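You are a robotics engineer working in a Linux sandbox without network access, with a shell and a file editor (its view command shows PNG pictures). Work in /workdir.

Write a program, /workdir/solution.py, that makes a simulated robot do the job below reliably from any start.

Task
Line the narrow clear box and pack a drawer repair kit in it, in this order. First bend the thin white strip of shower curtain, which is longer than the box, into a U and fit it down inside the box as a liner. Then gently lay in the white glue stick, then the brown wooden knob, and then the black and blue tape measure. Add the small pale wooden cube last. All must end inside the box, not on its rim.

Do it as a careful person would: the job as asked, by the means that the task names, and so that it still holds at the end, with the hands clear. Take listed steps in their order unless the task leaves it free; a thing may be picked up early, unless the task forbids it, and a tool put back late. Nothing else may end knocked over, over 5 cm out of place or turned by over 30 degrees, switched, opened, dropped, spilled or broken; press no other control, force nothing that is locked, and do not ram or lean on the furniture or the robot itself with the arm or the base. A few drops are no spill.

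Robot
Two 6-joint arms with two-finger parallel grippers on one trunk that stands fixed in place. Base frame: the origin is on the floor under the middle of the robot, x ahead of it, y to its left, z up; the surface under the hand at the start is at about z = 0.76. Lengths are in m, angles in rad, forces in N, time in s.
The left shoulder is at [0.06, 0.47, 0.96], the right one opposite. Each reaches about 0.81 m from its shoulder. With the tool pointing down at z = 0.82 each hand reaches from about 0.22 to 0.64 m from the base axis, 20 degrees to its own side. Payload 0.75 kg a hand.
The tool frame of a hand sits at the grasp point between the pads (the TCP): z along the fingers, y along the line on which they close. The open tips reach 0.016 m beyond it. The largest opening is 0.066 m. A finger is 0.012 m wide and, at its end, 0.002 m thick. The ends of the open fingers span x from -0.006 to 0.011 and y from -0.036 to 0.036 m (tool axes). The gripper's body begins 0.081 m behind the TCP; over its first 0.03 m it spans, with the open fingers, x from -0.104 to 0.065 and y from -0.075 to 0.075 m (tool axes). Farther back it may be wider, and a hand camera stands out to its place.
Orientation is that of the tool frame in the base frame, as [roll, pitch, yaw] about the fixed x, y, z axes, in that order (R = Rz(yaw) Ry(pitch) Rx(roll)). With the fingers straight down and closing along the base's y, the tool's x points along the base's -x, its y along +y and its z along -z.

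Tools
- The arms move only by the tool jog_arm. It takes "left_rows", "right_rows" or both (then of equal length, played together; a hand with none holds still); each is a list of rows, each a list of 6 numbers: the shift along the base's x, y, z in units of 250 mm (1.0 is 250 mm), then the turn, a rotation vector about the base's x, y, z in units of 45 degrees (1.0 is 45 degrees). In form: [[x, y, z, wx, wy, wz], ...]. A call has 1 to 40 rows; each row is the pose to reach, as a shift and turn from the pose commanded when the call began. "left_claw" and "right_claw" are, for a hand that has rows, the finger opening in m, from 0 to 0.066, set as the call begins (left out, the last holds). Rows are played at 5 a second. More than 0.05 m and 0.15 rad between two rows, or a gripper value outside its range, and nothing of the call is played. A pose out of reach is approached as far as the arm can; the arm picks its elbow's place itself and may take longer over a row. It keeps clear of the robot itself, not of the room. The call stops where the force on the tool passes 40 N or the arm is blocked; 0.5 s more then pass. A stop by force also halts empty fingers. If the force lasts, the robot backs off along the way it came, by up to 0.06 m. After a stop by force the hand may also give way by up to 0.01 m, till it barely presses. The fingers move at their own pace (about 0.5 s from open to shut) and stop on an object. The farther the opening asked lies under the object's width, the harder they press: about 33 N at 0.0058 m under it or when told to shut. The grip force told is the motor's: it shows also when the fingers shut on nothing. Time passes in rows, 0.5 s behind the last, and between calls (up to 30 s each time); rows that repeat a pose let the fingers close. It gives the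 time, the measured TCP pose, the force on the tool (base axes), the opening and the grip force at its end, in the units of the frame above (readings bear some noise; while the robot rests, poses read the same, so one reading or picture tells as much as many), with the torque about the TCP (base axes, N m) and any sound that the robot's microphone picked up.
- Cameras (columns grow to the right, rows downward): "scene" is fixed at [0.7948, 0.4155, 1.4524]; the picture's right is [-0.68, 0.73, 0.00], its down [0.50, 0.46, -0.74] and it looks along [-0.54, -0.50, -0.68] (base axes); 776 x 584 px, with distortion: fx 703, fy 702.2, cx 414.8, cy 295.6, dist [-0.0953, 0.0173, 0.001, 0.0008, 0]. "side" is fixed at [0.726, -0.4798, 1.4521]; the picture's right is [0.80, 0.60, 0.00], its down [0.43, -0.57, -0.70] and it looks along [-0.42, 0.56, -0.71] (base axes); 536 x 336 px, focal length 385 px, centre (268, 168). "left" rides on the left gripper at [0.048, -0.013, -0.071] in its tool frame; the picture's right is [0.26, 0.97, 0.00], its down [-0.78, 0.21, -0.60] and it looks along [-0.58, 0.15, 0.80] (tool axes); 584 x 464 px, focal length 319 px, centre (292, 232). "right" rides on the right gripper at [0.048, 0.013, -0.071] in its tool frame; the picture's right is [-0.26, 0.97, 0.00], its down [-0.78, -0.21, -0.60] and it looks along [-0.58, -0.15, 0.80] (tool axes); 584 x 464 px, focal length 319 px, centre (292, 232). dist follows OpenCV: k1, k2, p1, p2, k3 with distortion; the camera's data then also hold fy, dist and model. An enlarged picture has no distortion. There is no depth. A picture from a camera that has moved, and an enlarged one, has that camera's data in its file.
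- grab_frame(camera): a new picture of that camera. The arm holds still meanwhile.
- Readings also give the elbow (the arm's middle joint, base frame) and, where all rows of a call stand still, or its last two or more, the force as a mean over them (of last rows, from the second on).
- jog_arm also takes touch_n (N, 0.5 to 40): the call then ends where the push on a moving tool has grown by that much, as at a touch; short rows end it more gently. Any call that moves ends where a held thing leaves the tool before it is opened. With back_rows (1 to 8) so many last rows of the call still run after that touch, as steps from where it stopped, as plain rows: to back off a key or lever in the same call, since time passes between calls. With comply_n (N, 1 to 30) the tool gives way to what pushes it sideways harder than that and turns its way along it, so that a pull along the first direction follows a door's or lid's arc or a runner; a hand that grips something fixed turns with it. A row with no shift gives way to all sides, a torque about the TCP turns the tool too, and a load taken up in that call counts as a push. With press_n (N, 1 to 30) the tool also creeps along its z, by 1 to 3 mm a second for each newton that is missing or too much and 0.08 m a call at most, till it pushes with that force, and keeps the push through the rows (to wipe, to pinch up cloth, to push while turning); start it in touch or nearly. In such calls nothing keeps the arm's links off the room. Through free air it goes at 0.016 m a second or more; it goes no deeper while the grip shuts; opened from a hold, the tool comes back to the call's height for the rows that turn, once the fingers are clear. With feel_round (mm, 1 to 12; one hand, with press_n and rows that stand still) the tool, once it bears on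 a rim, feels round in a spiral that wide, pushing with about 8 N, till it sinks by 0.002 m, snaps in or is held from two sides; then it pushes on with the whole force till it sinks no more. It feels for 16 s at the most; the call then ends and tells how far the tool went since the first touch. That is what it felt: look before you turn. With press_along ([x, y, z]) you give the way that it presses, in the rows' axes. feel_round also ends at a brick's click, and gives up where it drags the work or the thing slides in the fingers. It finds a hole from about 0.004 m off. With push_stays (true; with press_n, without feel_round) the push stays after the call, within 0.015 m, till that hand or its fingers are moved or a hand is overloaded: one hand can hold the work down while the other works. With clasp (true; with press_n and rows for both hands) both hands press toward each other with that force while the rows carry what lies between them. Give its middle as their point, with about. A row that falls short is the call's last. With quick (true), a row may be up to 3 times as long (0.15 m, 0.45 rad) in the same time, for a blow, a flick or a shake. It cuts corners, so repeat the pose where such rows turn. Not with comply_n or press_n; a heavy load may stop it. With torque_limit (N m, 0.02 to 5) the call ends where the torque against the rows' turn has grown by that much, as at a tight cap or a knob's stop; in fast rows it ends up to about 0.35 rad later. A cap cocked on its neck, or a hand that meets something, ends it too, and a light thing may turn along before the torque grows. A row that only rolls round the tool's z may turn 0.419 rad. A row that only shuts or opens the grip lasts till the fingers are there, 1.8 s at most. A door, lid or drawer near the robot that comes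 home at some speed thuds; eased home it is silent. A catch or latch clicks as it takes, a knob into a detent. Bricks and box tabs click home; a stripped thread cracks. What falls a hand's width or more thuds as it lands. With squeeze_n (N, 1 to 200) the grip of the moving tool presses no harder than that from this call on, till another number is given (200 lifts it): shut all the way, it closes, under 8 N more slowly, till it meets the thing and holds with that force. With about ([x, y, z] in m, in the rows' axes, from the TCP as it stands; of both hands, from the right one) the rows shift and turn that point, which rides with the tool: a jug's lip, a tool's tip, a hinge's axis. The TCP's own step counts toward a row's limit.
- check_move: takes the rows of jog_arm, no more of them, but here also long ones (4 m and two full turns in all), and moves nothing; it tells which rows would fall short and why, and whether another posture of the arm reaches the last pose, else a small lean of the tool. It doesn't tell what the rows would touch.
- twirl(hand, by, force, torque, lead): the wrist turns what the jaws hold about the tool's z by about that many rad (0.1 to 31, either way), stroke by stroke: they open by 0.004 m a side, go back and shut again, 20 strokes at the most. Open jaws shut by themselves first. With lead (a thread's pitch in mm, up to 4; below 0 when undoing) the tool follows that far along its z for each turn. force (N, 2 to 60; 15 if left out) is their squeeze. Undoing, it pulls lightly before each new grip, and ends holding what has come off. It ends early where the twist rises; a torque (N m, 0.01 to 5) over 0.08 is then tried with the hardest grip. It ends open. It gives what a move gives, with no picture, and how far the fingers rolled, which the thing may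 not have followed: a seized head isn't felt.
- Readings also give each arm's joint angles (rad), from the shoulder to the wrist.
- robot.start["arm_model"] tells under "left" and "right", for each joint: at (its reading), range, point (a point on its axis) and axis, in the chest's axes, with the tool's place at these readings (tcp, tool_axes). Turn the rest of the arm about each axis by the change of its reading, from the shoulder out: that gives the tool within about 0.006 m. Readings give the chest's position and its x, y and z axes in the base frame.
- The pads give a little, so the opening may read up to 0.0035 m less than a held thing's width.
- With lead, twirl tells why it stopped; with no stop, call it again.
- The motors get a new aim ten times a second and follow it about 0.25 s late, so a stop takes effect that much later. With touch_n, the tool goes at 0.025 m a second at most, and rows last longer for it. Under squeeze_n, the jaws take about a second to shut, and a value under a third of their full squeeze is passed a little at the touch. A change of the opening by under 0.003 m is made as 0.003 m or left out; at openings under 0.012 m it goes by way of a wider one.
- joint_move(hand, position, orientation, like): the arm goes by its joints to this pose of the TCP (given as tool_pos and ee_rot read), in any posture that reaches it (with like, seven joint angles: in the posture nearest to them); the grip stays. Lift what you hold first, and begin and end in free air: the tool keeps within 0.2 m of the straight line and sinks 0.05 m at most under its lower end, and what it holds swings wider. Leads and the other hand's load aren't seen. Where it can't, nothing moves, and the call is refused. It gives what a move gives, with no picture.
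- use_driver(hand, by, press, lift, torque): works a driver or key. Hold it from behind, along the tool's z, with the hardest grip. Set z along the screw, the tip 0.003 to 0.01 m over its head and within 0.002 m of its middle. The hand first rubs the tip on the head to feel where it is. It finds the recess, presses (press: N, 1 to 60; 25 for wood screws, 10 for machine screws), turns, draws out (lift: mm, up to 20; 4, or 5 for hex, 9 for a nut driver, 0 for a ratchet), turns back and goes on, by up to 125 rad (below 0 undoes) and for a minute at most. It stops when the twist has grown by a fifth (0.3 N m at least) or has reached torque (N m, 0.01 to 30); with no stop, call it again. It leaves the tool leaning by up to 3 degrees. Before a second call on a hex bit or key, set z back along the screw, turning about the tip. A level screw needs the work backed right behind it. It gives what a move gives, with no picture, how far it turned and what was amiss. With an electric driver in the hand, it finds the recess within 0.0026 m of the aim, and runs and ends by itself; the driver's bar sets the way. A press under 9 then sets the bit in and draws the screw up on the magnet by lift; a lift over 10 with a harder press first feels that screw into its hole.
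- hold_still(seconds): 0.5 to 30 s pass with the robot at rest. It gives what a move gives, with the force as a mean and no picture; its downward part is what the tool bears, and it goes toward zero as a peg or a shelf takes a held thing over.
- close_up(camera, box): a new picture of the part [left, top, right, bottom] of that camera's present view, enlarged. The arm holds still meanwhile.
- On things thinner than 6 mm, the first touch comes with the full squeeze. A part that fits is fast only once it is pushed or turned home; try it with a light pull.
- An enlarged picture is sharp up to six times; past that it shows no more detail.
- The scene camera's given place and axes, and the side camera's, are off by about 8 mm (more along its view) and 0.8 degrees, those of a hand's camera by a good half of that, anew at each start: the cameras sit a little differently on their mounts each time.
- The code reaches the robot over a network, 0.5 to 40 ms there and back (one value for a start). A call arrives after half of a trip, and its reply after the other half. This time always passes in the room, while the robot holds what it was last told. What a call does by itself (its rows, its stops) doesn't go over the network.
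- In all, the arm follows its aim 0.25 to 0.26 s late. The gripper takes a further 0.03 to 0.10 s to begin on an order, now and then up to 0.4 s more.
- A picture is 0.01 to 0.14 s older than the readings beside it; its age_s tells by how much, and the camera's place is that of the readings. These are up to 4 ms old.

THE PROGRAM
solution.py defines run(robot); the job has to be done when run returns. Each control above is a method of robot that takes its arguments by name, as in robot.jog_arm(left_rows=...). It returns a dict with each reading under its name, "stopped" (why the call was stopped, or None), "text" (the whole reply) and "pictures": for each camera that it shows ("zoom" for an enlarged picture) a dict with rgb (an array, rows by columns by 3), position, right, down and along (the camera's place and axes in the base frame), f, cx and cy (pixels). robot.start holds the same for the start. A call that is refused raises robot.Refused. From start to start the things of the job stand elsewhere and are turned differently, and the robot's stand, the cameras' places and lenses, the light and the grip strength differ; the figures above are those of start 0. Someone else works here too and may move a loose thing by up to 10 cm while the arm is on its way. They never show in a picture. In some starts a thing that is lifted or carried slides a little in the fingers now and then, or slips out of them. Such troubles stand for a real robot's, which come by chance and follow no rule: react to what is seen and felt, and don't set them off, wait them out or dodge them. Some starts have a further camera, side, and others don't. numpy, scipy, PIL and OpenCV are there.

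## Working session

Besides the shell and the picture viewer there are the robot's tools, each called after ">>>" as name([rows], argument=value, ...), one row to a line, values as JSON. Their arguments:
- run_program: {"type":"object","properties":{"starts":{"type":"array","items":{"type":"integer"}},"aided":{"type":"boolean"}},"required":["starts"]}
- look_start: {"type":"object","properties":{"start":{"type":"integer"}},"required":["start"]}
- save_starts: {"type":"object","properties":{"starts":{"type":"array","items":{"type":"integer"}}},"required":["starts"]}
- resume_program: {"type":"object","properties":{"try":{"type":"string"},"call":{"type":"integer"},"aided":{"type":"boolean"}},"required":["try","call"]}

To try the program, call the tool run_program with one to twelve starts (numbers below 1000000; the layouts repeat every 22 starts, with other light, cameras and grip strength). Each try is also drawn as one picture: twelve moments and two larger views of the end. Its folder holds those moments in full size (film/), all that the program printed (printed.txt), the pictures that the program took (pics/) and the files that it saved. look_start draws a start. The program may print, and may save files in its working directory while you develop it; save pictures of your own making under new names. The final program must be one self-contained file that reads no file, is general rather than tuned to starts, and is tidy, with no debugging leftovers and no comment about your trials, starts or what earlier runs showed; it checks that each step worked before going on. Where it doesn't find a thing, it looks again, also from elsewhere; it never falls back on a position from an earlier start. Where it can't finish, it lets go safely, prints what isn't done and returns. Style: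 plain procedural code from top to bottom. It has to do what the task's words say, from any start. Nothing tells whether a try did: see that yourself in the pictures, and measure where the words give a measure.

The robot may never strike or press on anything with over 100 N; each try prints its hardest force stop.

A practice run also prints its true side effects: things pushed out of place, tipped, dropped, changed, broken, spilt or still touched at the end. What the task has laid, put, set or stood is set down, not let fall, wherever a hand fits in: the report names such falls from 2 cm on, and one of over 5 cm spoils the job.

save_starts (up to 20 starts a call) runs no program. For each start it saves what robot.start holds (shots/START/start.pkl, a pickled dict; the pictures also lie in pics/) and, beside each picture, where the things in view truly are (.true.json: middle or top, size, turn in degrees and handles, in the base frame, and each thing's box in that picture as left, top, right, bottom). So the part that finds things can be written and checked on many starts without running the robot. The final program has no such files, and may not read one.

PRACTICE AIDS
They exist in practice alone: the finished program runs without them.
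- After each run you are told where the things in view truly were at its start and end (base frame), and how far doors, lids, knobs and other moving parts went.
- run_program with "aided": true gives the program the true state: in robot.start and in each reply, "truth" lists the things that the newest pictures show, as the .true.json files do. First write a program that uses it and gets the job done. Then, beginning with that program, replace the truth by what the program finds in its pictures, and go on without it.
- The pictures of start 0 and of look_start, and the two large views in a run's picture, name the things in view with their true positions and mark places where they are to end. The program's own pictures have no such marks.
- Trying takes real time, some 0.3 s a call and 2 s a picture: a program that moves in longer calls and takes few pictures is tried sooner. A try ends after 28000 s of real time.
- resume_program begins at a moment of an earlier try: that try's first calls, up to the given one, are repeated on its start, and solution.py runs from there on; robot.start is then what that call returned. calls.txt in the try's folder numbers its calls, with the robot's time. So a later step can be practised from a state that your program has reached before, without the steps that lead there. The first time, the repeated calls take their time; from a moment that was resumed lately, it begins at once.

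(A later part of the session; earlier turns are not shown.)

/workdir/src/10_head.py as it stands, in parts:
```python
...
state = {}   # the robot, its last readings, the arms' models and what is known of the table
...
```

```bash
cd /workdir; cut -c1-150 runs/007_start0/log.txt | sed -n '1,8p;26,52p'; grep -h -A1 True runs/007_start*/log.txt | grep -v move; python3 - <<'E'
import pickle,numpy as np
np.set_printoptions(suppress=True, linewidth=200, precision=1)
for s in (0,2,3):
    th=pickle.load(open(f'runs/006_start{s}/ba.pkl','rb'))[0]
    S=pickle.load(open(f'runs/007_start{s}/state.pkl','rb'))
    for k,h in enumerate(('right','left')):
        print(s,h,S[h]['error']*1e3,'\n       ',np.r_[th[k,:6],th[k,18:]]*1e3,th[k,6:12]*1e3)
E
```

```text
2 /workdir/runs/007_start0
move left [0.3  0.36 1.06] err [-0.7 -2.2  3.3] [-0.6  0.1  0.4] F [14.1, -6.5, 4.6] gap 0.0661 t 2.0 None {}
move right [ 0.3  -0.12  1.08] err [ 2.8  1.4 -4.1] [-0.3  0.2 -0. ] F [0.0, -1.1, -8.3] gap 0.0661 t 3.1 None {'claw': 0.066}
move right [ 0.27 -0.04  1.04] err [-2.4 -1.9  0.3] [ 0.1 -0.1 -0.7] F [-9.3, -17.6, -6.6] gap 0.0661 t 5.7 None {'claw': 0.066}
move right [ 0.33 -0.02  0.97] err [-1.  -3.5 -8.8] [-1.3  0.5  0.3] F [7.1, 10.7, 2.6] gap 0.0661 t 8.3 None {'claw': 0.066}
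move right [ 0.36 -0.06  0.94] err [0.4 1.7 4.8] [0.4 0.1 1. ] F [9.6, 15.7, -0.2] gap 0.0661 t 10.9 None {'claw': 0.066}
move right [ 0.38 -0.1   0.98] err [-0.7 -0.4  3.3] [ 1.   0.8 -0.6] F [-15.8, -15.8, -7.4] gap 0.0661 t 14.1 None {'claw': 0.066}
move right [ 0.4  -0.16  1.  ] err [0.5 1.7 0.8] [0.3 0.7 0. ] F [-19.6, -16.7, -8.3] gap 0.0661 t 16.8 None {'claw': 0.066}
move left [0.3  0.36 1.06] err [ 0.3 -0.7  0.2] [-0.4  0.2  0.5] F [-11.8, 3.2, -7.5] gap 0.0661 t 67.7 None {'claw': 0.066}
True 11.059762001037598 0.7593999999999979 (2269, np.int64(1678)) [array([-0.0072,  0.0112, -0.0111, -0.0177,  0.0366, -0.0123,  0.0002,  0.0018,  0.0
move right [ 0.36 -0.1   0.9 ] err [-3.5 -3.3 -6.2] [-1.2 -0.3  0.1] F [-10.4, -14.4, -1.2] gap 0.0661 t 80.6 None {'step': 0.015}
move right [ 0.36 -0.1   0.9 ] err [-0.6  0.3 -0.9] [-0.3 -0.   0.1] F [-11.0, -13.0, -3.1] gap 0.0661 t 81.3 None {'step': 0.015}
move right [ 0.36 -0.1   0.9 ] err [ 0.5 -0.3 -0.6] [-0.2  0.1  0.1] F [2.6, 4.0, -1.9] gap 0.0661 t 82.1 None {'step': 0.015}
move right [ 0.36 -0.1   0.85] err [0.2 0.1 1.1] [ 0.3  0.1 -0.2] F [3.7, 3.1, 5.0] gap 0.0661 t 83.4 None {'step': 0.015}
move right [ 0.36 -0.1   0.85] err [ 0.3 -1.4 -0.5] [-0.1 -0.2  0.1] F [-1.0, -2.8, 4.0] gap 0.0661 t 84.2 None {'step': 0.015}
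move right [ 0.36 -0.1   0.85] err [-0.5 -0.5 -1.1] [-0.2  0.2 -0. ] F [-10.9, -13.5, 1.0] gap 0.0661 t 84.9 None {'step': 0.015}
move right [ 0.36 -0.1   0.9 ] err [ 0.2  1.5 -6.3] [-0.2  0.5 -0.2] F [-0.7, -1.6, -8.1] gap 0.0661 t 86.3 None {'step': 0.015}
move right [ 0.36 -0.1   0.9 ] err [1.5 1.2 1.1] [ 0.1 -0.3  0. ] F [12.5, 14.7, -1.8] gap 0.0661 t 87.0 None {'step': 0.015}
move right [ 0.36 -0.1   0.9 ] err [-0.9 -1.1  0.6] [-0.1 -0.   0.3] F [13.3, 15.8, -2.8] gap 0.0661 t 87.7 None {'step': 0.015}
move right [ 0.4  -0.03  0.9 ] err [-1.8 -0.9  1.9] [ 0.4 -0.3  0.1] F [-15.8, -21.5, -2.9] gap 0.0661 t 89.5 None {'step': 0.015}
move right [ 0.4  -0.03  0.9 ] err [ 0.5  0.5 -0.6] [-0.  -0.1 -0.2] F [-17.2, -21.0, -3.2] gap 0.0661 t 90.2 None {'step': 0.015}
move right [ 0.4  -0.03  0.9 ] err [0.5 1.  1. ] [ 0.   0.  -0.2] F [3.1, 4.8, -1.6] gap 0.0661 t 91.0 None {'step': 0.015}
move right [ 0.4  -0.03  0.86] err [-0.4 -0.7  1.2] [-0.1  0.1 -0.2] F [3.0, 4.2, 5.6] gap 0.0661 t 92.1 None {'step': 0.015}
move right [ 0.4  -0.03  0.86] err [ 0.4 -0.2 -1.6] [-0.1 -0.1  0.1] F [-3.8, -6.7, 1.8] gap 0.0661 t 92.8 None {'step': 0.015}
move right [ 0.4  -0.03  0.86] err [-0.1 -0.4 -1.5] [-0.2  0.   0.1] F [-1.1, -0.4, -4.7] gap 0.0661 t 93.6 None {'step': 0.015}
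move right [ 0.405 -0.03   0.86 ] err [-1.4 -0.4  0.3] [-0.1  0.2  0.1] F [-17.6, -21.2, -1.1] gap 0.0661 t 94.3 None {'step': 0.015}
move right [ 0.405 -0.03   0.86 ] err [ 0.7  0.3 -0.3] [ 0.2  0.2 -0.1] F [-16.6, -20.9, -0.8] gap 0.0661 t 95.0 None {'step': 0.015}
move right [ 0.405 -0.03   0.86 ] err [ 0.5 -0.9 -2.6] [-0.1  0.1 -0.1] F [3.6, 3.6, 0.2] gap 0.0661 t 95.8 None {'step': 0.015}
move right [ 0.3  -0.25  0.9 ] err [2.5 1.8 8.9] [ 0.2 -0.2 -0.1] F [9.4, 11.2, -0.8] gap 0.0661 t 99.7 None {'step': 0.015}
move right [ 0.3  -0.25  0.9 ] err [-1.8 -0.7  0.1] [ 0.3 -0.3  0.2] F [-0.5, -1.6, 4.6] gap 0.0661 t 100.7 None {'step': 0.015}
move right [ 0.3  -0.25  0.9 ] err [-0.4  0.1  0.1] [-0.1  0.1  0.1] F [-10.8, -8.4, -2.3] gap 0.0661 t 101.4 None {'step': 0.015}
move right [ 0.3  -0.25  0.86] err [0.6 0.1 1.2] [ 0.1 -0.1 -0.1] F [1.7, 3.3, 6.9] gap 0.0661 t 102.5 None {'step': 0.015}
move right [ 0.3  -0.25  0.86] err [-0.3 -0.5 -0.8] [-0.   0.1  0.1] F [2.5, 1.7, 6.3] gap 0.0661 t 103.3 None {'step': 0.015}
move right [ 0.3  -0.25  0.86] err [-0.9  0.5 -0.9] [-0.   0.1  0.1] F [-5.6, -6.5, -3.0] gap 0.0661 t 104.0 None {'step': 0.015}
move right [ 0.3  -0.36  1.06] err [ 2.   3.2 -0.6] [ 0.2  0.3 -0.3] F [-0.9, -0.2, -8.5] gap 0.0661 t 106.2 None {}
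True 11.059762001037598 0.7593999999999979 (2269, np.int64(1678)) [array([-0.0072,  0.0112, -0.0111, -0.0177,  0.0366, -0.0123,  0.0002,  0.0018,  0.0076,  0.0061,  0.0063,  0.0017]), array([ 0.0103,  0.0048, -0.0002, -0.001 , -0.0252,  0.1375, -0.0032, -0.0003, -0.0036,  0.0031,  0.0002, -0.0016])]
--
True 10.356988191604614 0.757799999999998 (2295, np.int64(1757)) [array([-0.0071,  0.0034,  0.0034,  0.0204,  0.0203,  0.0143, -0.0038, -0.0018,  0.0052,  0.0023,  0.0049, -0.0051]), array([-0.0153,  0.0012,  0.002 ,  0.0413,  0.0237,  0.0154, -0.0019,  0.0042,  0.0032,  0.0073,  0.0003, -0.0014])]
--
True 10.85267972946167 0.7597999999999978 (2657, np.int64(2072)) [array([ 0.012 ,  0.0059, -0.0053, -0.0332, -0.0054, -0.0595, -0.0027,  0.0008, -0.0107, -0.0059,  0.0062, -0.0017]), array([-0.0232, -0.0017,  0.0016,  0.0603, -0.0024, -0.0392,  0.0006,  0.0025,  0.0091,  0.0032,  0.0017, -0.0022])]
0 right [ -7.2  11.2 -11.1 -17.7  36.6 -12.3   0.2   1.8   7.6   6.1   6.3   1.7] 
        [ -8.5   4.1  -3.6 -17.2  37.   -9.8   0.9   2.4   8.5   7.1   3.5  -0.5] [ 0.  -1.3  4.8 -5.4 -0.7 -0. ]
0 left [ 10.3   4.8  -0.2  -1.  -25.2 137.5  -3.2  -0.3  -3.6   3.1   0.2  -1.6] 
        [ 13.5  -0.1  -1.2  -1.5 -23.9 137.9  -3.5  -1.   -3.6   0.9  -0.8  -0.9] [ 0.  -7.4 -2.1  1.   2.7 -0. ]
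2 right [-7.1  3.4  3.4 20.4 20.3 14.3 -3.8 -1.8  5.2  2.3  4.9 -5.1] 
        [-8.1 -1.4  7.  19.2 20.3  7.1 -3.9 -0.8  4.5  3.6  4.5  0.1] [ 0.   3.5  1.9  4.9  2.3 -0. ]
2 left [-15.3   1.2   2.   41.3  23.7  15.4  -1.9   4.2   3.2   7.3   0.3  -1.4] 
        [-14.8 -13.7   6.5  40.3  22.8  16.   -1.5   3.8   2.8   5.6  -0.7  -1. ] [  0.  -15.3   1.9   6.    1.5   0. ]
3 right [ 12.    5.9  -5.3 -33.2  -5.4 -59.5  -2.7   0.8 -10.7  -5.9   6.2  -1.7] 
        [  9.8   0.9  -0.9 -33.5  -6.7 -62.2  -2.4   0.9 -10.3  -5.7   6.3  -1.1] [ 0.   2.9  4.6 -4.6 -2.  -0. ]
3 left [-23.2  -1.7   1.6  60.3  -2.4 -39.2   0.6   2.5   9.1   3.2   1.7  -2.2] 
        [-22.9   0.7  -3.9  59.7   0.9 -38.7   1.    2.6   8.1   0.6  -2.   -0.3] [ 0.  -4.2  2.5  8.5  3.2 -0. ]
```

```bash
cd /workdir; ls; ls src dev runs; cat src/10_head.py src/20_arm.py
```

```text
dev
pics
runs
shots
solution.py
src
start0
dev:
ba0.py
ba1.py
base.py
dbg.py
e1.py
e2.py
e3.py
e4.py
e5.py
fm.py
fm2.py
fm3.py
fric.py
fric2.py
kin.py
lay.py
mont.py
pnp.py
pnp2.py
t1.py

runs:
003_start0
004_start0
005_start0
005_start1
005_start2
006_start0
006_start2
006_start3
007_start0
007_start2
007_start3

src:
10_head.py
20_arm.py
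30_cal.py
import itertools

import cv2
import numpy as np
from scipy import ndimage, optimize
from scipy.spatial.transform import Rotation

HANDS = ("right", "left")
SIDE = {"right": -1.0, "left": 1.0}
UP = np.array([0.0, 0.0, 1.0])
DOWN = np.diag([-1.0, 1.0, -1.0])         # fingers straight down, closing along the base's y
OPEN = 0.066
TIP = np.array([0.0032, 0.0, 0.016])      # middle of the fingertips in the tool frame
JOINTS = [0, 1, 3, 4, 5, 6]               # the readings hold a dummy third joint
FRICTION = np.array([2.0, 14.0, 6.0, 2.0, 3.0, 2.5]) * 1e-3   # rad that a joint trails its command

state = {}   # the robot, its last readings, the arms' models and what is known of the table


class Trouble(Exception):
    """A step that could not be done."""


def turn(vector):
    return Rotation.from_rotvec(vector).as_matrix()


def turn_of(matrix):
    return Rotation.from_matrix(matrix).as_rotvec()


def unit(v):
    return v / np.linalg.norm(v, axis=-1, keepdims=True)


def heading(yaw):
    return np.array([np.cos(yaw), np.sin(yaw), 0.0])


def upright(matrix):
    u, _, v = np.linalg.svd(matrix)
    return u @ v


# ---------------------------------------------------------------- arms

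def make_arm(start, hand):
    """The arm's geometry, with no joint offsets or camera shift known yet."""
    model, chest = start["arm_model"][hand], np.array(start["chest position"])
    return dict(at=np.array(model["at"])[JOINTS], point=np.array(model["point"])[JOINTS] + chest,
                axis=unit(np.array(model["axis"])[JOINTS]), range=np.array(model["range"])[JOINTS],
                tcp=np.array(model["tcp"]) + chest, axes=upright(np.array(model["tool_axes"]).T),
                error=np.zeros(12), play=np.zeros(6))


def forward(arm, q):
    """Place, axes and Jacobian of the tool at these joint angles."""
    R, shift, axes, points = np.eye(3), np.zeros(3), [], []
    for step, point, axis in zip(turn(arm["axis"] * (q - arm["at"])[:, None]), arm["point"], arm["axis"]):
        axes.append(R @ axis)
        points.append(R @ point + shift)
        shift, R = shift + R @ (point - step @ point), R @ step
    p, axes = R @ arm["tcp"] + shift, np.array(axes)
    return p, R @ arm["axes"], np.vstack([np.cross(axes, p - np.array(points)).T, axes.T])


def inverse(arm, p, R, q):
    """Joint angles near q that give this pose, or None."""
    for _ in range(40):
        at, axes, J = forward(arm, q)
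        miss = np.r_[p - at, turn_of(R @ axes.T)]
        if np.abs(miss).max() < 2e-5:
            return q
        step = np.linalg.solve(J.T @ J + 1e-5 * np.eye(6), J.T @ miss)
        q = q + step * min(1.0, 0.4 / np.abs(step).max())
        q[2] = max(q[2], 0.1)
    return None


def read_joints(hand):
    """The joint angles as the motors read them, refined by the finer reading of the tool's pose."""
    reply = state["reply"]
    q = np.array(reply[hand + "_joint angles"])[JOINTS]
    R = Rotation.from_euler("xyz", reply[hand + "_ee_rot"]).as_matrix()
    at, axes, J = forward(state[hand], q)
    miss = np.r_[(np.array(reply[hand + "_tool_pos"]) - at) * 10, turn_of(R @ axes.T)]
    J = J * np.array([10, 10, 10, 1, 1, 1])[:, None]
    return q + np.linalg.solve(J.T @ J + np.eye(6), J.T @ miss)


def tool_pose(hand):
    """Where the tool truly is."""
    return forward(state[hand], read_joints(hand) + state[hand]["error"][:6])[:2]


def gap(hand):
    return state["reply"][hand + "_finger_gap"]


def posture(hand, p, R, near=None, elbow=0.5):
    """The readings that put the tool truly at this pose, or None where that is at the edge of the arm's reach."""
    arm = state[hand]
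    if near is None:
        out = p - arm["point"][0]
        yaw = np.arctan2(R[1, 1], R[0, 1]) - np.pi / 2
        swing = -SIDE[hand] * np.arctan2(out[1], out[0])
        roll = swing + SIDE[hand] * yaw
        near = np.array([swing, 0.3, 1.4, 0.0, 1.4, np.arctan2(np.sin(roll), np.cos(roll))])
    q = inverse(arm, p, R, near + arm["error"][:6])
    if q is None:
        return None
    q = q - arm["error"][:6]
    inside = np.all(q > arm["range"][:, 0] + 0.08) and np.all(q < arm["range"][:, 1] - 0.08)
    return q if inside and q[2] > elbow else None


def play(hand, path, claw=None, pressing=False, **options):
    """Run through these joint readings, each joint led by as much as its friction makes it trail."""
    arm = state[hand]
    for first in range(0, len(path), 30):
        q = before = read_joints(hand)
        origin, axes, _ = forward(arm, q + arm["play"])
        lead, rows = arm["play"], [np.zeros(6)]
        for target in path[first:first + 30]:
            lead = np.clip(lead + 8 * (target - q), -FRICTION, FRICTION)
            q = target
            p, R, _ = forward(arm, q + lead)
            row = np.r_[p - origin, turn_of(R @ axes.T)]
            step = row - rows[-1]
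            parts = int(max(np.linalg.norm(step[:3]) / 0.048, np.linalg.norm(step[3:]) / 0.145)) + 1
            rows += [row - step * k / parts for k in range(parts - 1, -1, -1)]
        call = {hand + "_rows": (np.array(rows[1:41]) / np.repeat([0.25, np.pi / 4], 3)).tolist(), **options}
        if claw is not None:
            call[hand + "_claw"] = float(claw)
        reply = state["reply"] = state["robot"].jog_arm(**call)
        now = read_joints(hand)
        if reply["stopped"] or "approached as far" in reply["text"]:
            arm["play"] = np.zeros(6)
            return reply["stopped"] or "out of reach"
        arm["play"] = q + lead - now
        if not pressing:
            arm["play"] = np.where(np.abs(now - before) > 0.004, lead, np.clip(arm["play"], -FRICTION, FRICTION))
    return None


def line(hand, poses, step):
    """Joint readings along straight lines through these poses, by the joints where a line leaves the reach."""
    q, (p0, R0), path = read_joints(hand), tool_pose(hand), []
    for p1, R1 in poses:
        w = turn_of(R1 @ R0.T)
        count = int(max(np.linalg.norm(p1 - p0) / step, np.linalg.norm(w) / (4 * step))) + 1
        part = [q]
        for k in np.arange(1, count + 1) / count:
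            part.append(posture(hand, p0 + k * (p1 - p0), turn(k * w) @ R0, part[-1], elbow=0.4))
            if part[-1] is None or np.abs(part[-1] - part[-2]).max() > 0.5:
                end = posture(hand, p1, R1, elbow=0.4)
                if end is None:
                    raise Trouble("a place is out of the %s arm's reach" % hand)
                part = list(np.linspace(q, end, max(count, int(np.abs(end - q).max() / 0.08) + 1) + 1))
                break
        path += part[1:]
        q, p0, R0 = path[-1], p1, R1
    return path


def move(hand, p, R, step=0.03, within=None, **options):
    """Move straight to a pose and, if asked, correct it till it is that near. Returns why it stopped, or None."""
    stopped = play(hand, line(hand, [(p, R)], step), **options)
    for _ in range(4 if within else 0):
        at, axes = tool_pose(hand)
        if stopped or max(np.linalg.norm(p - at), 0.1 * np.linalg.norm(turn_of(R @ axes.T))) < within:
            break
        stopped = play(hand, line(hand, [(p, R)], step))
    return stopped


def grip(hand, opening, rows=3, **options):
    """Set the fingers while the arm keeps its command."""
    call = {hand + "_rows": [[0.0] * 6] * rows, hand + "_claw": float(opening)}
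    before = read_joints(hand)
    state["reply"] = state["robot"].jog_arm(**call, **options)
    state[hand]["play"] = state[hand]["play"] + before - read_joints(hand)
```

```bash
cd /workdir; cat src/30_cal.py dev/dbg.py dev/e5.py dev/mont.py dev/lay.py
```

```text
# ---------------------------------------------------------------- cameras

def camera_axes(picture):
    return upright(np.array([picture["right"], picture["down"], picture["along"]]).T)


def place_camera(view, error):
    """True place and axes of a hand's camera, given the joint offsets and the camera's shift on its mount."""
    p, R, _ = forward(state[view["hand"]], view["q"] + error[:6])
    return p + R @ (view["mount"] + error[6:9]), R @ turn(error[9:]) @ view["mount_axes"]


def look(hand, box=None):
    """A picture of the hand's camera, with the camera's true pose."""
    robot = state["robot"]
    state["reply"] = robot.hold_still(seconds=0.5)
    reply = robot.grab_frame(camera=hand) if box is None else robot.close_up(camera=hand, box=box)
    picture = next(iter(reply["pictures"].values()))
    q = read_joints(hand)
    p, R, _ = forward(state[hand], q)
    view = dict(hand=hand, q=q, gap=gap(hand), rgb=np.asarray(picture["rgb"]), f=picture["f"],
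                centre=np.array([picture["cx"], picture["cy"]]) - 0.5,
                mount=(np.array(picture["position"]) - p) @ R, mount_axes=R.T @ camera_axes(picture))
    view["C"], view["R"] = place_camera(view, state[hand]["error"])
    return view


def project(view, points):
    local = (points - view["C"]) @ view["R"]
    return local[..., :2] / np.maximum(local[..., 2:], 1e-3) * view["f"] + view["centre"]


def sight(view, pixels):
    """The directions of these pixels in the camera's own axes."""
    flat = (pixels - view["centre"]) / view["f"]
    return unit(np.concatenate([flat, np.ones_like(flat[..., :1])], axis=-1))


def back_project(view, pixels, height):
    ray = sight(view, pixels) @ view["R"].T
    return view["C"] + ray * (height - view["C"][2]) / np.minimum(ray[..., 2:], -1e-3)


def find_fingertips(views):
    """The open fingers' outline in a hand's pictures, and the pixel in the middle of each fingertip's edge."""
    bright = np.percentile([view["rgb"].max(axis=2) for view in views], 75, axis=0).astype(np.float32)
    level = 0.5 * (np.percentile(bright, 5) + np.percentile(bright, 70))
    fine = cv2.resize(bright, None, fx=4, fy=4, interpolation=cv2.INTER_CUBIC) < level
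    edges = []
    for outline in cv2.findContours(fine.astype(np.uint8), cv2.RETR_EXTERNAL, cv2.CHAIN_APPROX_NONE)[0]:
        corners = (cv2.approxPolyDP(outline, 5, True)[:, 0] + 0.5) / 4 - 0.5
        edges += zip(corners, np.roll(corners, 1, axis=0))
    edges = np.array(edges)
    ends = back_project(dict(views[0], C=views[0]["mount"] * [1, 1, -1], R=views[0]["mount_axes"] * [[1], [1], [-1]]),
                        edges, -TIP[2])[..., :2]
    tips = []
    for side in (-1, 1):
        miss = (np.linalg.norm(np.abs(ends[:, 0] - ends[:, 1]) - [0.01, 0], axis=1)
                + 0.25 * np.linalg.norm(ends.mean(axis=1) - [TIP[0], side * OPEN / 2], axis=1))
        if miss.min() < 0.006:
            tips.append((TIP + [0, side * views[0]["gap"] / 2, 0], edges[miss.argmin()].mean(axis=0)))
    return bright < level, tips


def find_features(view, fingers):
    free = cv2.dilate(fingers.astype(np.uint8), np.ones((11, 11), np.uint8)) == 0
    sift = cv2.SIFT_create(1000, contrastThreshold=0.008, edgeThreshold=8, enable_precise_upscale=True)
    points, words = sift.detectAndCompute(cv2.cvtColor(view["rgb"], cv2.COLOR_RGB2GRAY), free.astype(np.uint8))
    if len(points) < 2:
        return np.eye(3), np.eye(3, 128, dtype=np.float32), np.ones(3)
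    return (sight(view, np.array([point.pt for point in points])), np.sqrt(words / words.sum(axis=1, keepdims=True)),
            np.array([max(1.0, point.size / 4) for point in points]))


def match_features(views, features, slack):
    """Like features of two pictures whose rays meet, to within slack (rad), at about the table's level."""
    matches = []
    for a, b in itertools.combinations(range(len(views)), 2):
        base = views[b]["C"] - views[a]["C"]
        if np.linalg.norm(base) < 0.02:
            continue
        likeness = features[a][1] @ features[b][1].T
        i, j = np.arange(len(likeness)), likeness.argmax(axis=1)
        best, mutual = likeness[i, j], likeness.argmax(axis=0)[j] == i
        likeness[i, j] = 0
        keep = mutual & (1 - best < 0.7 * (1 - likeness.max(axis=1)))
        i, j = i[keep], j[keep]
        ray_a, ray_b = features[a][0][i] @ views[a]["R"].T, features[b][0][j] @ views[b]["R"].T
        point, miss = meet(views[a]["C"], ray_a, views[b]["C"], ray_b)
        keep = (np.abs(miss) < slack) & (np.abs(point[:, 2] - 0.8) < 0.1 + 2 * slack)
        if keep.sum() >= 5:
            matches += [(a, b, *features[a][0][k], *features[b][0][m], max(features[a][2][k], features[b][2][m]))
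                        for k, m in zip(i[keep], j[keep])]
    return np.array(matches).reshape(-1, 9)


def meet(from_a, ray_a, from_b, ray_b):
    """Where pairs of rays come nearest, and the angle by which they miss each other."""
    base, normal = from_b - from_a, np.cross(ray_a, ray_b)
    reach = (np.cross(base, ray_b) * normal).sum(axis=1) / ((normal ** 2).sum(axis=1) + 1e-12)
    lever = np.hypot(np.linalg.norm(np.cross(base, ray_a), axis=1), np.linalg.norm(np.cross(base, ray_b), axis=1))
    return from_a + reach[:, None] * ray_a, (normal * base).sum(axis=1) / (lever + 1e-9)


def calibrate(views):
    """Fit both arms' joint offsets and camera mounts so that the pictures agree; then measure the table's level."""
    spread = np.tile([0.02, 0.01, 0.01, 0.05, 0.05, 0.08] + [0.005] * 3 + [0.01] * 3, 2)
    sample, tips = {}, {}
    for hand in HANDS:
        own = [view for view in views if view["hand"] == hand]
        sample[hand] = own[0]
        state[hand]["fingers"], tips[hand] = find_fingertips(own)
    features = [find_features(view, state[view["hand"]]["fingers"]) for view in views]

    def crossings(errors, matches):
        for view in views:
            view["C"], view["R"] = place_camera(view, errors.reshape(2, 12)[HANDS.index(view["hand"])])
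        C, R = np.array([view["C"] for view in views]), np.array([view["R"] for view in views])
        a, b = matches[:, :2].T.astype(int)
        return meet(C[a], np.einsum("nij,nj->ni", R[a], matches[:, 2:5]),
                    C[b], np.einsum("nij,nj->ni", R[b], matches[:, 5:8]))

    def misses(errors, matches, scale):
        miss = crossings(errors, matches)[1] * views[0]["f"] / matches[:, 8] / scale
        parts = [np.sign(miss) * np.sqrt(np.log1p(miss ** 2)), errors / spread]
        for hand, error in zip(HANDS, errors.reshape(2, 12)):
            own = dict(sample[hand], C=sample[hand]["mount"] + error[6:9], R=turn(error[9:]) @ sample[hand]["mount_axes"])
            parts += [project(own, tip) - pixel for tip, pixel in tips[hand]]
        return np.concatenate(parts)

    errors = np.concatenate([state[hand]["error"] for hand in HANDS])
    for slack, scales in ((0.1, (8, 3, 1)), (0.01, (0.7,))):
        matches = match_features(views, features, slack)
        if len(matches) < 100:
            return False
        for scale in scales:
            errors = optimize.least_squares(misses, errors, x_scale=spread, args=(matches, scale), max_nfev=12).x
        points, miss = crossings(errors, matches)
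    for hand, error in zip(HANDS, errors.reshape(2, 12)):
        state[hand]["error"] = error
    good = np.abs(miss) * views[0]["f"] < 0.7
    levels = np.arange(0.74, 0.78, 0.0002)
    counts = np.exp(-0.5 * ((points[good, 2] - levels[:, None]) / 0.001) ** 2).sum(axis=1)
    state["table"] = levels[counts.argmax()]
    state["dbg"] = (len(matches), good.sum(), points[good], matches[good])
    return good.sum() > 300


SURVEY = [   # for the right hand, mirrored for the left: x, y, z, lean sideways, lean forward, yaw
    (0.30, -0.12, 1.08, 0.0, 0.0, 0.0), (0.27, -0.04, 1.04, 0.15, 0.15, 0.15), (0.33, -0.02, 0.97, 0.45, -0.1, -0.2),
    (0.36, -0.06, 0.94, 0.3, -0.45, 0.1), (0.38, -0.10, 0.98, 0.0, 0.1, 0.7), (0.40, -0.16, 1.00, -0.2, 0.2, 1.2),
    (0.35, -0.22, 0.95, -0.3, 0.3, 0.5), (0.30, -0.24, 1.02, 0.1, 0.35, 0.0), (0.40, -0.22, 0.94, 0.4, 0.2, -0.5),
    (0.42, -0.28, 1.02, 0.1, 0.1, -1.0), (0.32, -0.34, 1.00, -0.1, -0.1, -0.3), (0.30, -0.36, 1.06, 0.0, 0.25, 0.3)]


def survey_pose(hand, x, y, z, sideways, ahead, yaw):
    mirror = -SIDE[hand]
    return np.array([x, mirror * y, z]), turn([mirror * sideways, 0, 0]) @ turn([0, ahead, 0]) @ turn(mirror * yaw * UP) @ DOWN


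def park(hand):
    move(hand, *survey_pose(hand, *SURVEY[-1]))


def survey():
    """Look over the table from many sides with each hand in turn."""
    views = []
    park("left")
    for hand in HANDS:
        for stop in SURVEY:
            move(hand, *survey_pose(hand, *stop), claw=OPEN)
            views.append(look(hand))
    return views


import pickle, time, os
np.set_printoptions(suppress=True, linewidth=200, precision=4)
LOG = open("log.txt", "w")
def log(*a):
    print(*a, file=LOG); LOG.flush()
def dump(name, o):
    pickle.dump(o, open(name, "wb"))
def begin(robot):
    state.update(robot=robot, reply=robot.start)
    for hand in HANDS: state[hand] = make_arm(robot.start, hand)
def snap():
    return {k: v for k, v in state.items() if k not in ("robot", "reply")}
def truth(name, r=None):
    for t in (r or state["robot"].grab_frame(camera="scene"))["truth"]:
        if t["name"] == name and "centre" in t: return t
_move = move
def move(hand, p, R, *a, **k):
    s = _move(hand, p, R, *a, **k)
    at, ax = tool_pose(hand)
    log("move", hand, p, "err", ((at - p) * 1e3).round(1), np.degrees(turn_of(ax @ R.T)).round(1), "F", state["reply"][hand + "_contact_force"], "gap", gap(hand), "t", state["reply"]["time_s"], s, k)
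    return s
def run(robot):
    begin(robot)
    log(os.cpu_count(), os.getcwd())
    views = survey()
    dump("survey.pkl", (robot.start, views))
    t = time.time(); ok = calibrate(views); log(ok, time.time() - t, state["table"], state["dbg"][:2], [state[h]["error"] for h in HANDS])
    dump("state.pkl", snap())
    for h in HANDS:
        for p in ([0.36, SIDE[h] * 0.1, 0.9], [0.36, SIDE[h] * 0.1, 0.85], [0.36, SIDE[h] * 0.1, 0.9], [0.4, SIDE[h] * 0.03, 0.9], [0.4, SIDE[h] * 0.03, 0.86], [0.405, SIDE[h] * 0.03, 0.86], [0.3, SIDE[h] * 0.25, 0.9], [0.3, SIDE[h] * 0.25, 0.86]):
            for k in range(3):
                move(h, np.array(p), DOWN, step=0.015)
        park(h)
import sys,cv2,numpy as np
def mont(files,out,cols,w=None,crop=None,labels=True):
    ims=[]
    for f in files:
        im=cv2.imread(f) if isinstance(f,str) else f
        if crop: im=im[crop[1]:crop[3],crop[0]:crop[2]]
        if w: im=cv2.resize(im,(w,int(im.shape[0]*w/im.shape[1])),interpolation=cv2.INTER_AREA if w<im.shape[1] else cv2.INTER_CUBIC)
        im=im.copy()
        if labels and isinstance(f,str): cv2.putText(im,f[-32:],(3,12),0,0.4,(0,0,255),1)
        ims.append(im)
    H=max(i.shape[0] for i in ims);W=max(i.shape[1] for i in ims)
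    R=(len(ims)+cols-1)//cols
    o=np.zeros((R*H,cols*W,3),np.uint8)
    for k,i in enumerate(ims): o[k//cols*H:k//cols*H+i.shape[0],k%cols*W:k%cols*W+i.shape[1]]=i
    cv2.imwrite(out,o)
if __name__=='__main__':
    mont(sys.argv[4:],sys.argv[1],int(sys.argv[2]),int(sys.argv[3]) or None)
import json,pickle,glob,sys
import numpy as np
for s in range(40):
    try: st=pickle.load(open(f'shots/{s}/start.pkl','rb'))
    except: continue
    T={}
    for f in glob.glob(f'shots/{s}/pics/*.true.json'):
        for t in json.load(open(f))['things']:
            if 'centre' in t: T[t['name']]=t
    o=f'{s:2d} '
    for n in ['ring box','shower curtain scrap','glue stick','old wooden knob','tape measure','wooden block','trial board']:
        t=T.get(n)
        if t is None: o+=n+' NONE | ';continue
        if 'corners' in t:
            c=np.array(t['own_corners']); d=c[2]-c[1]; y=np.degrees(np.arctan2(d[1],d[0]))
        else: y=t['yaw']
        o+=f"{n.split()[-1][:4]} {t['centre'][0]:.3f},{t['centre'][1]:.3f},{t['centre'][2]:.3f} {y:4.0f}|"
    print(o, list(st['pictures']) if 'side' not in st['pictures'] else '')
    if s<22: print('      ',[T[n].get('size') for n in ['ring box','glue stick','old wooden knob','tape measure','wooden block','trial board'] if n in T], st['left_tool_pos'],st['right_tool_pos'],st['chest position'])
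```

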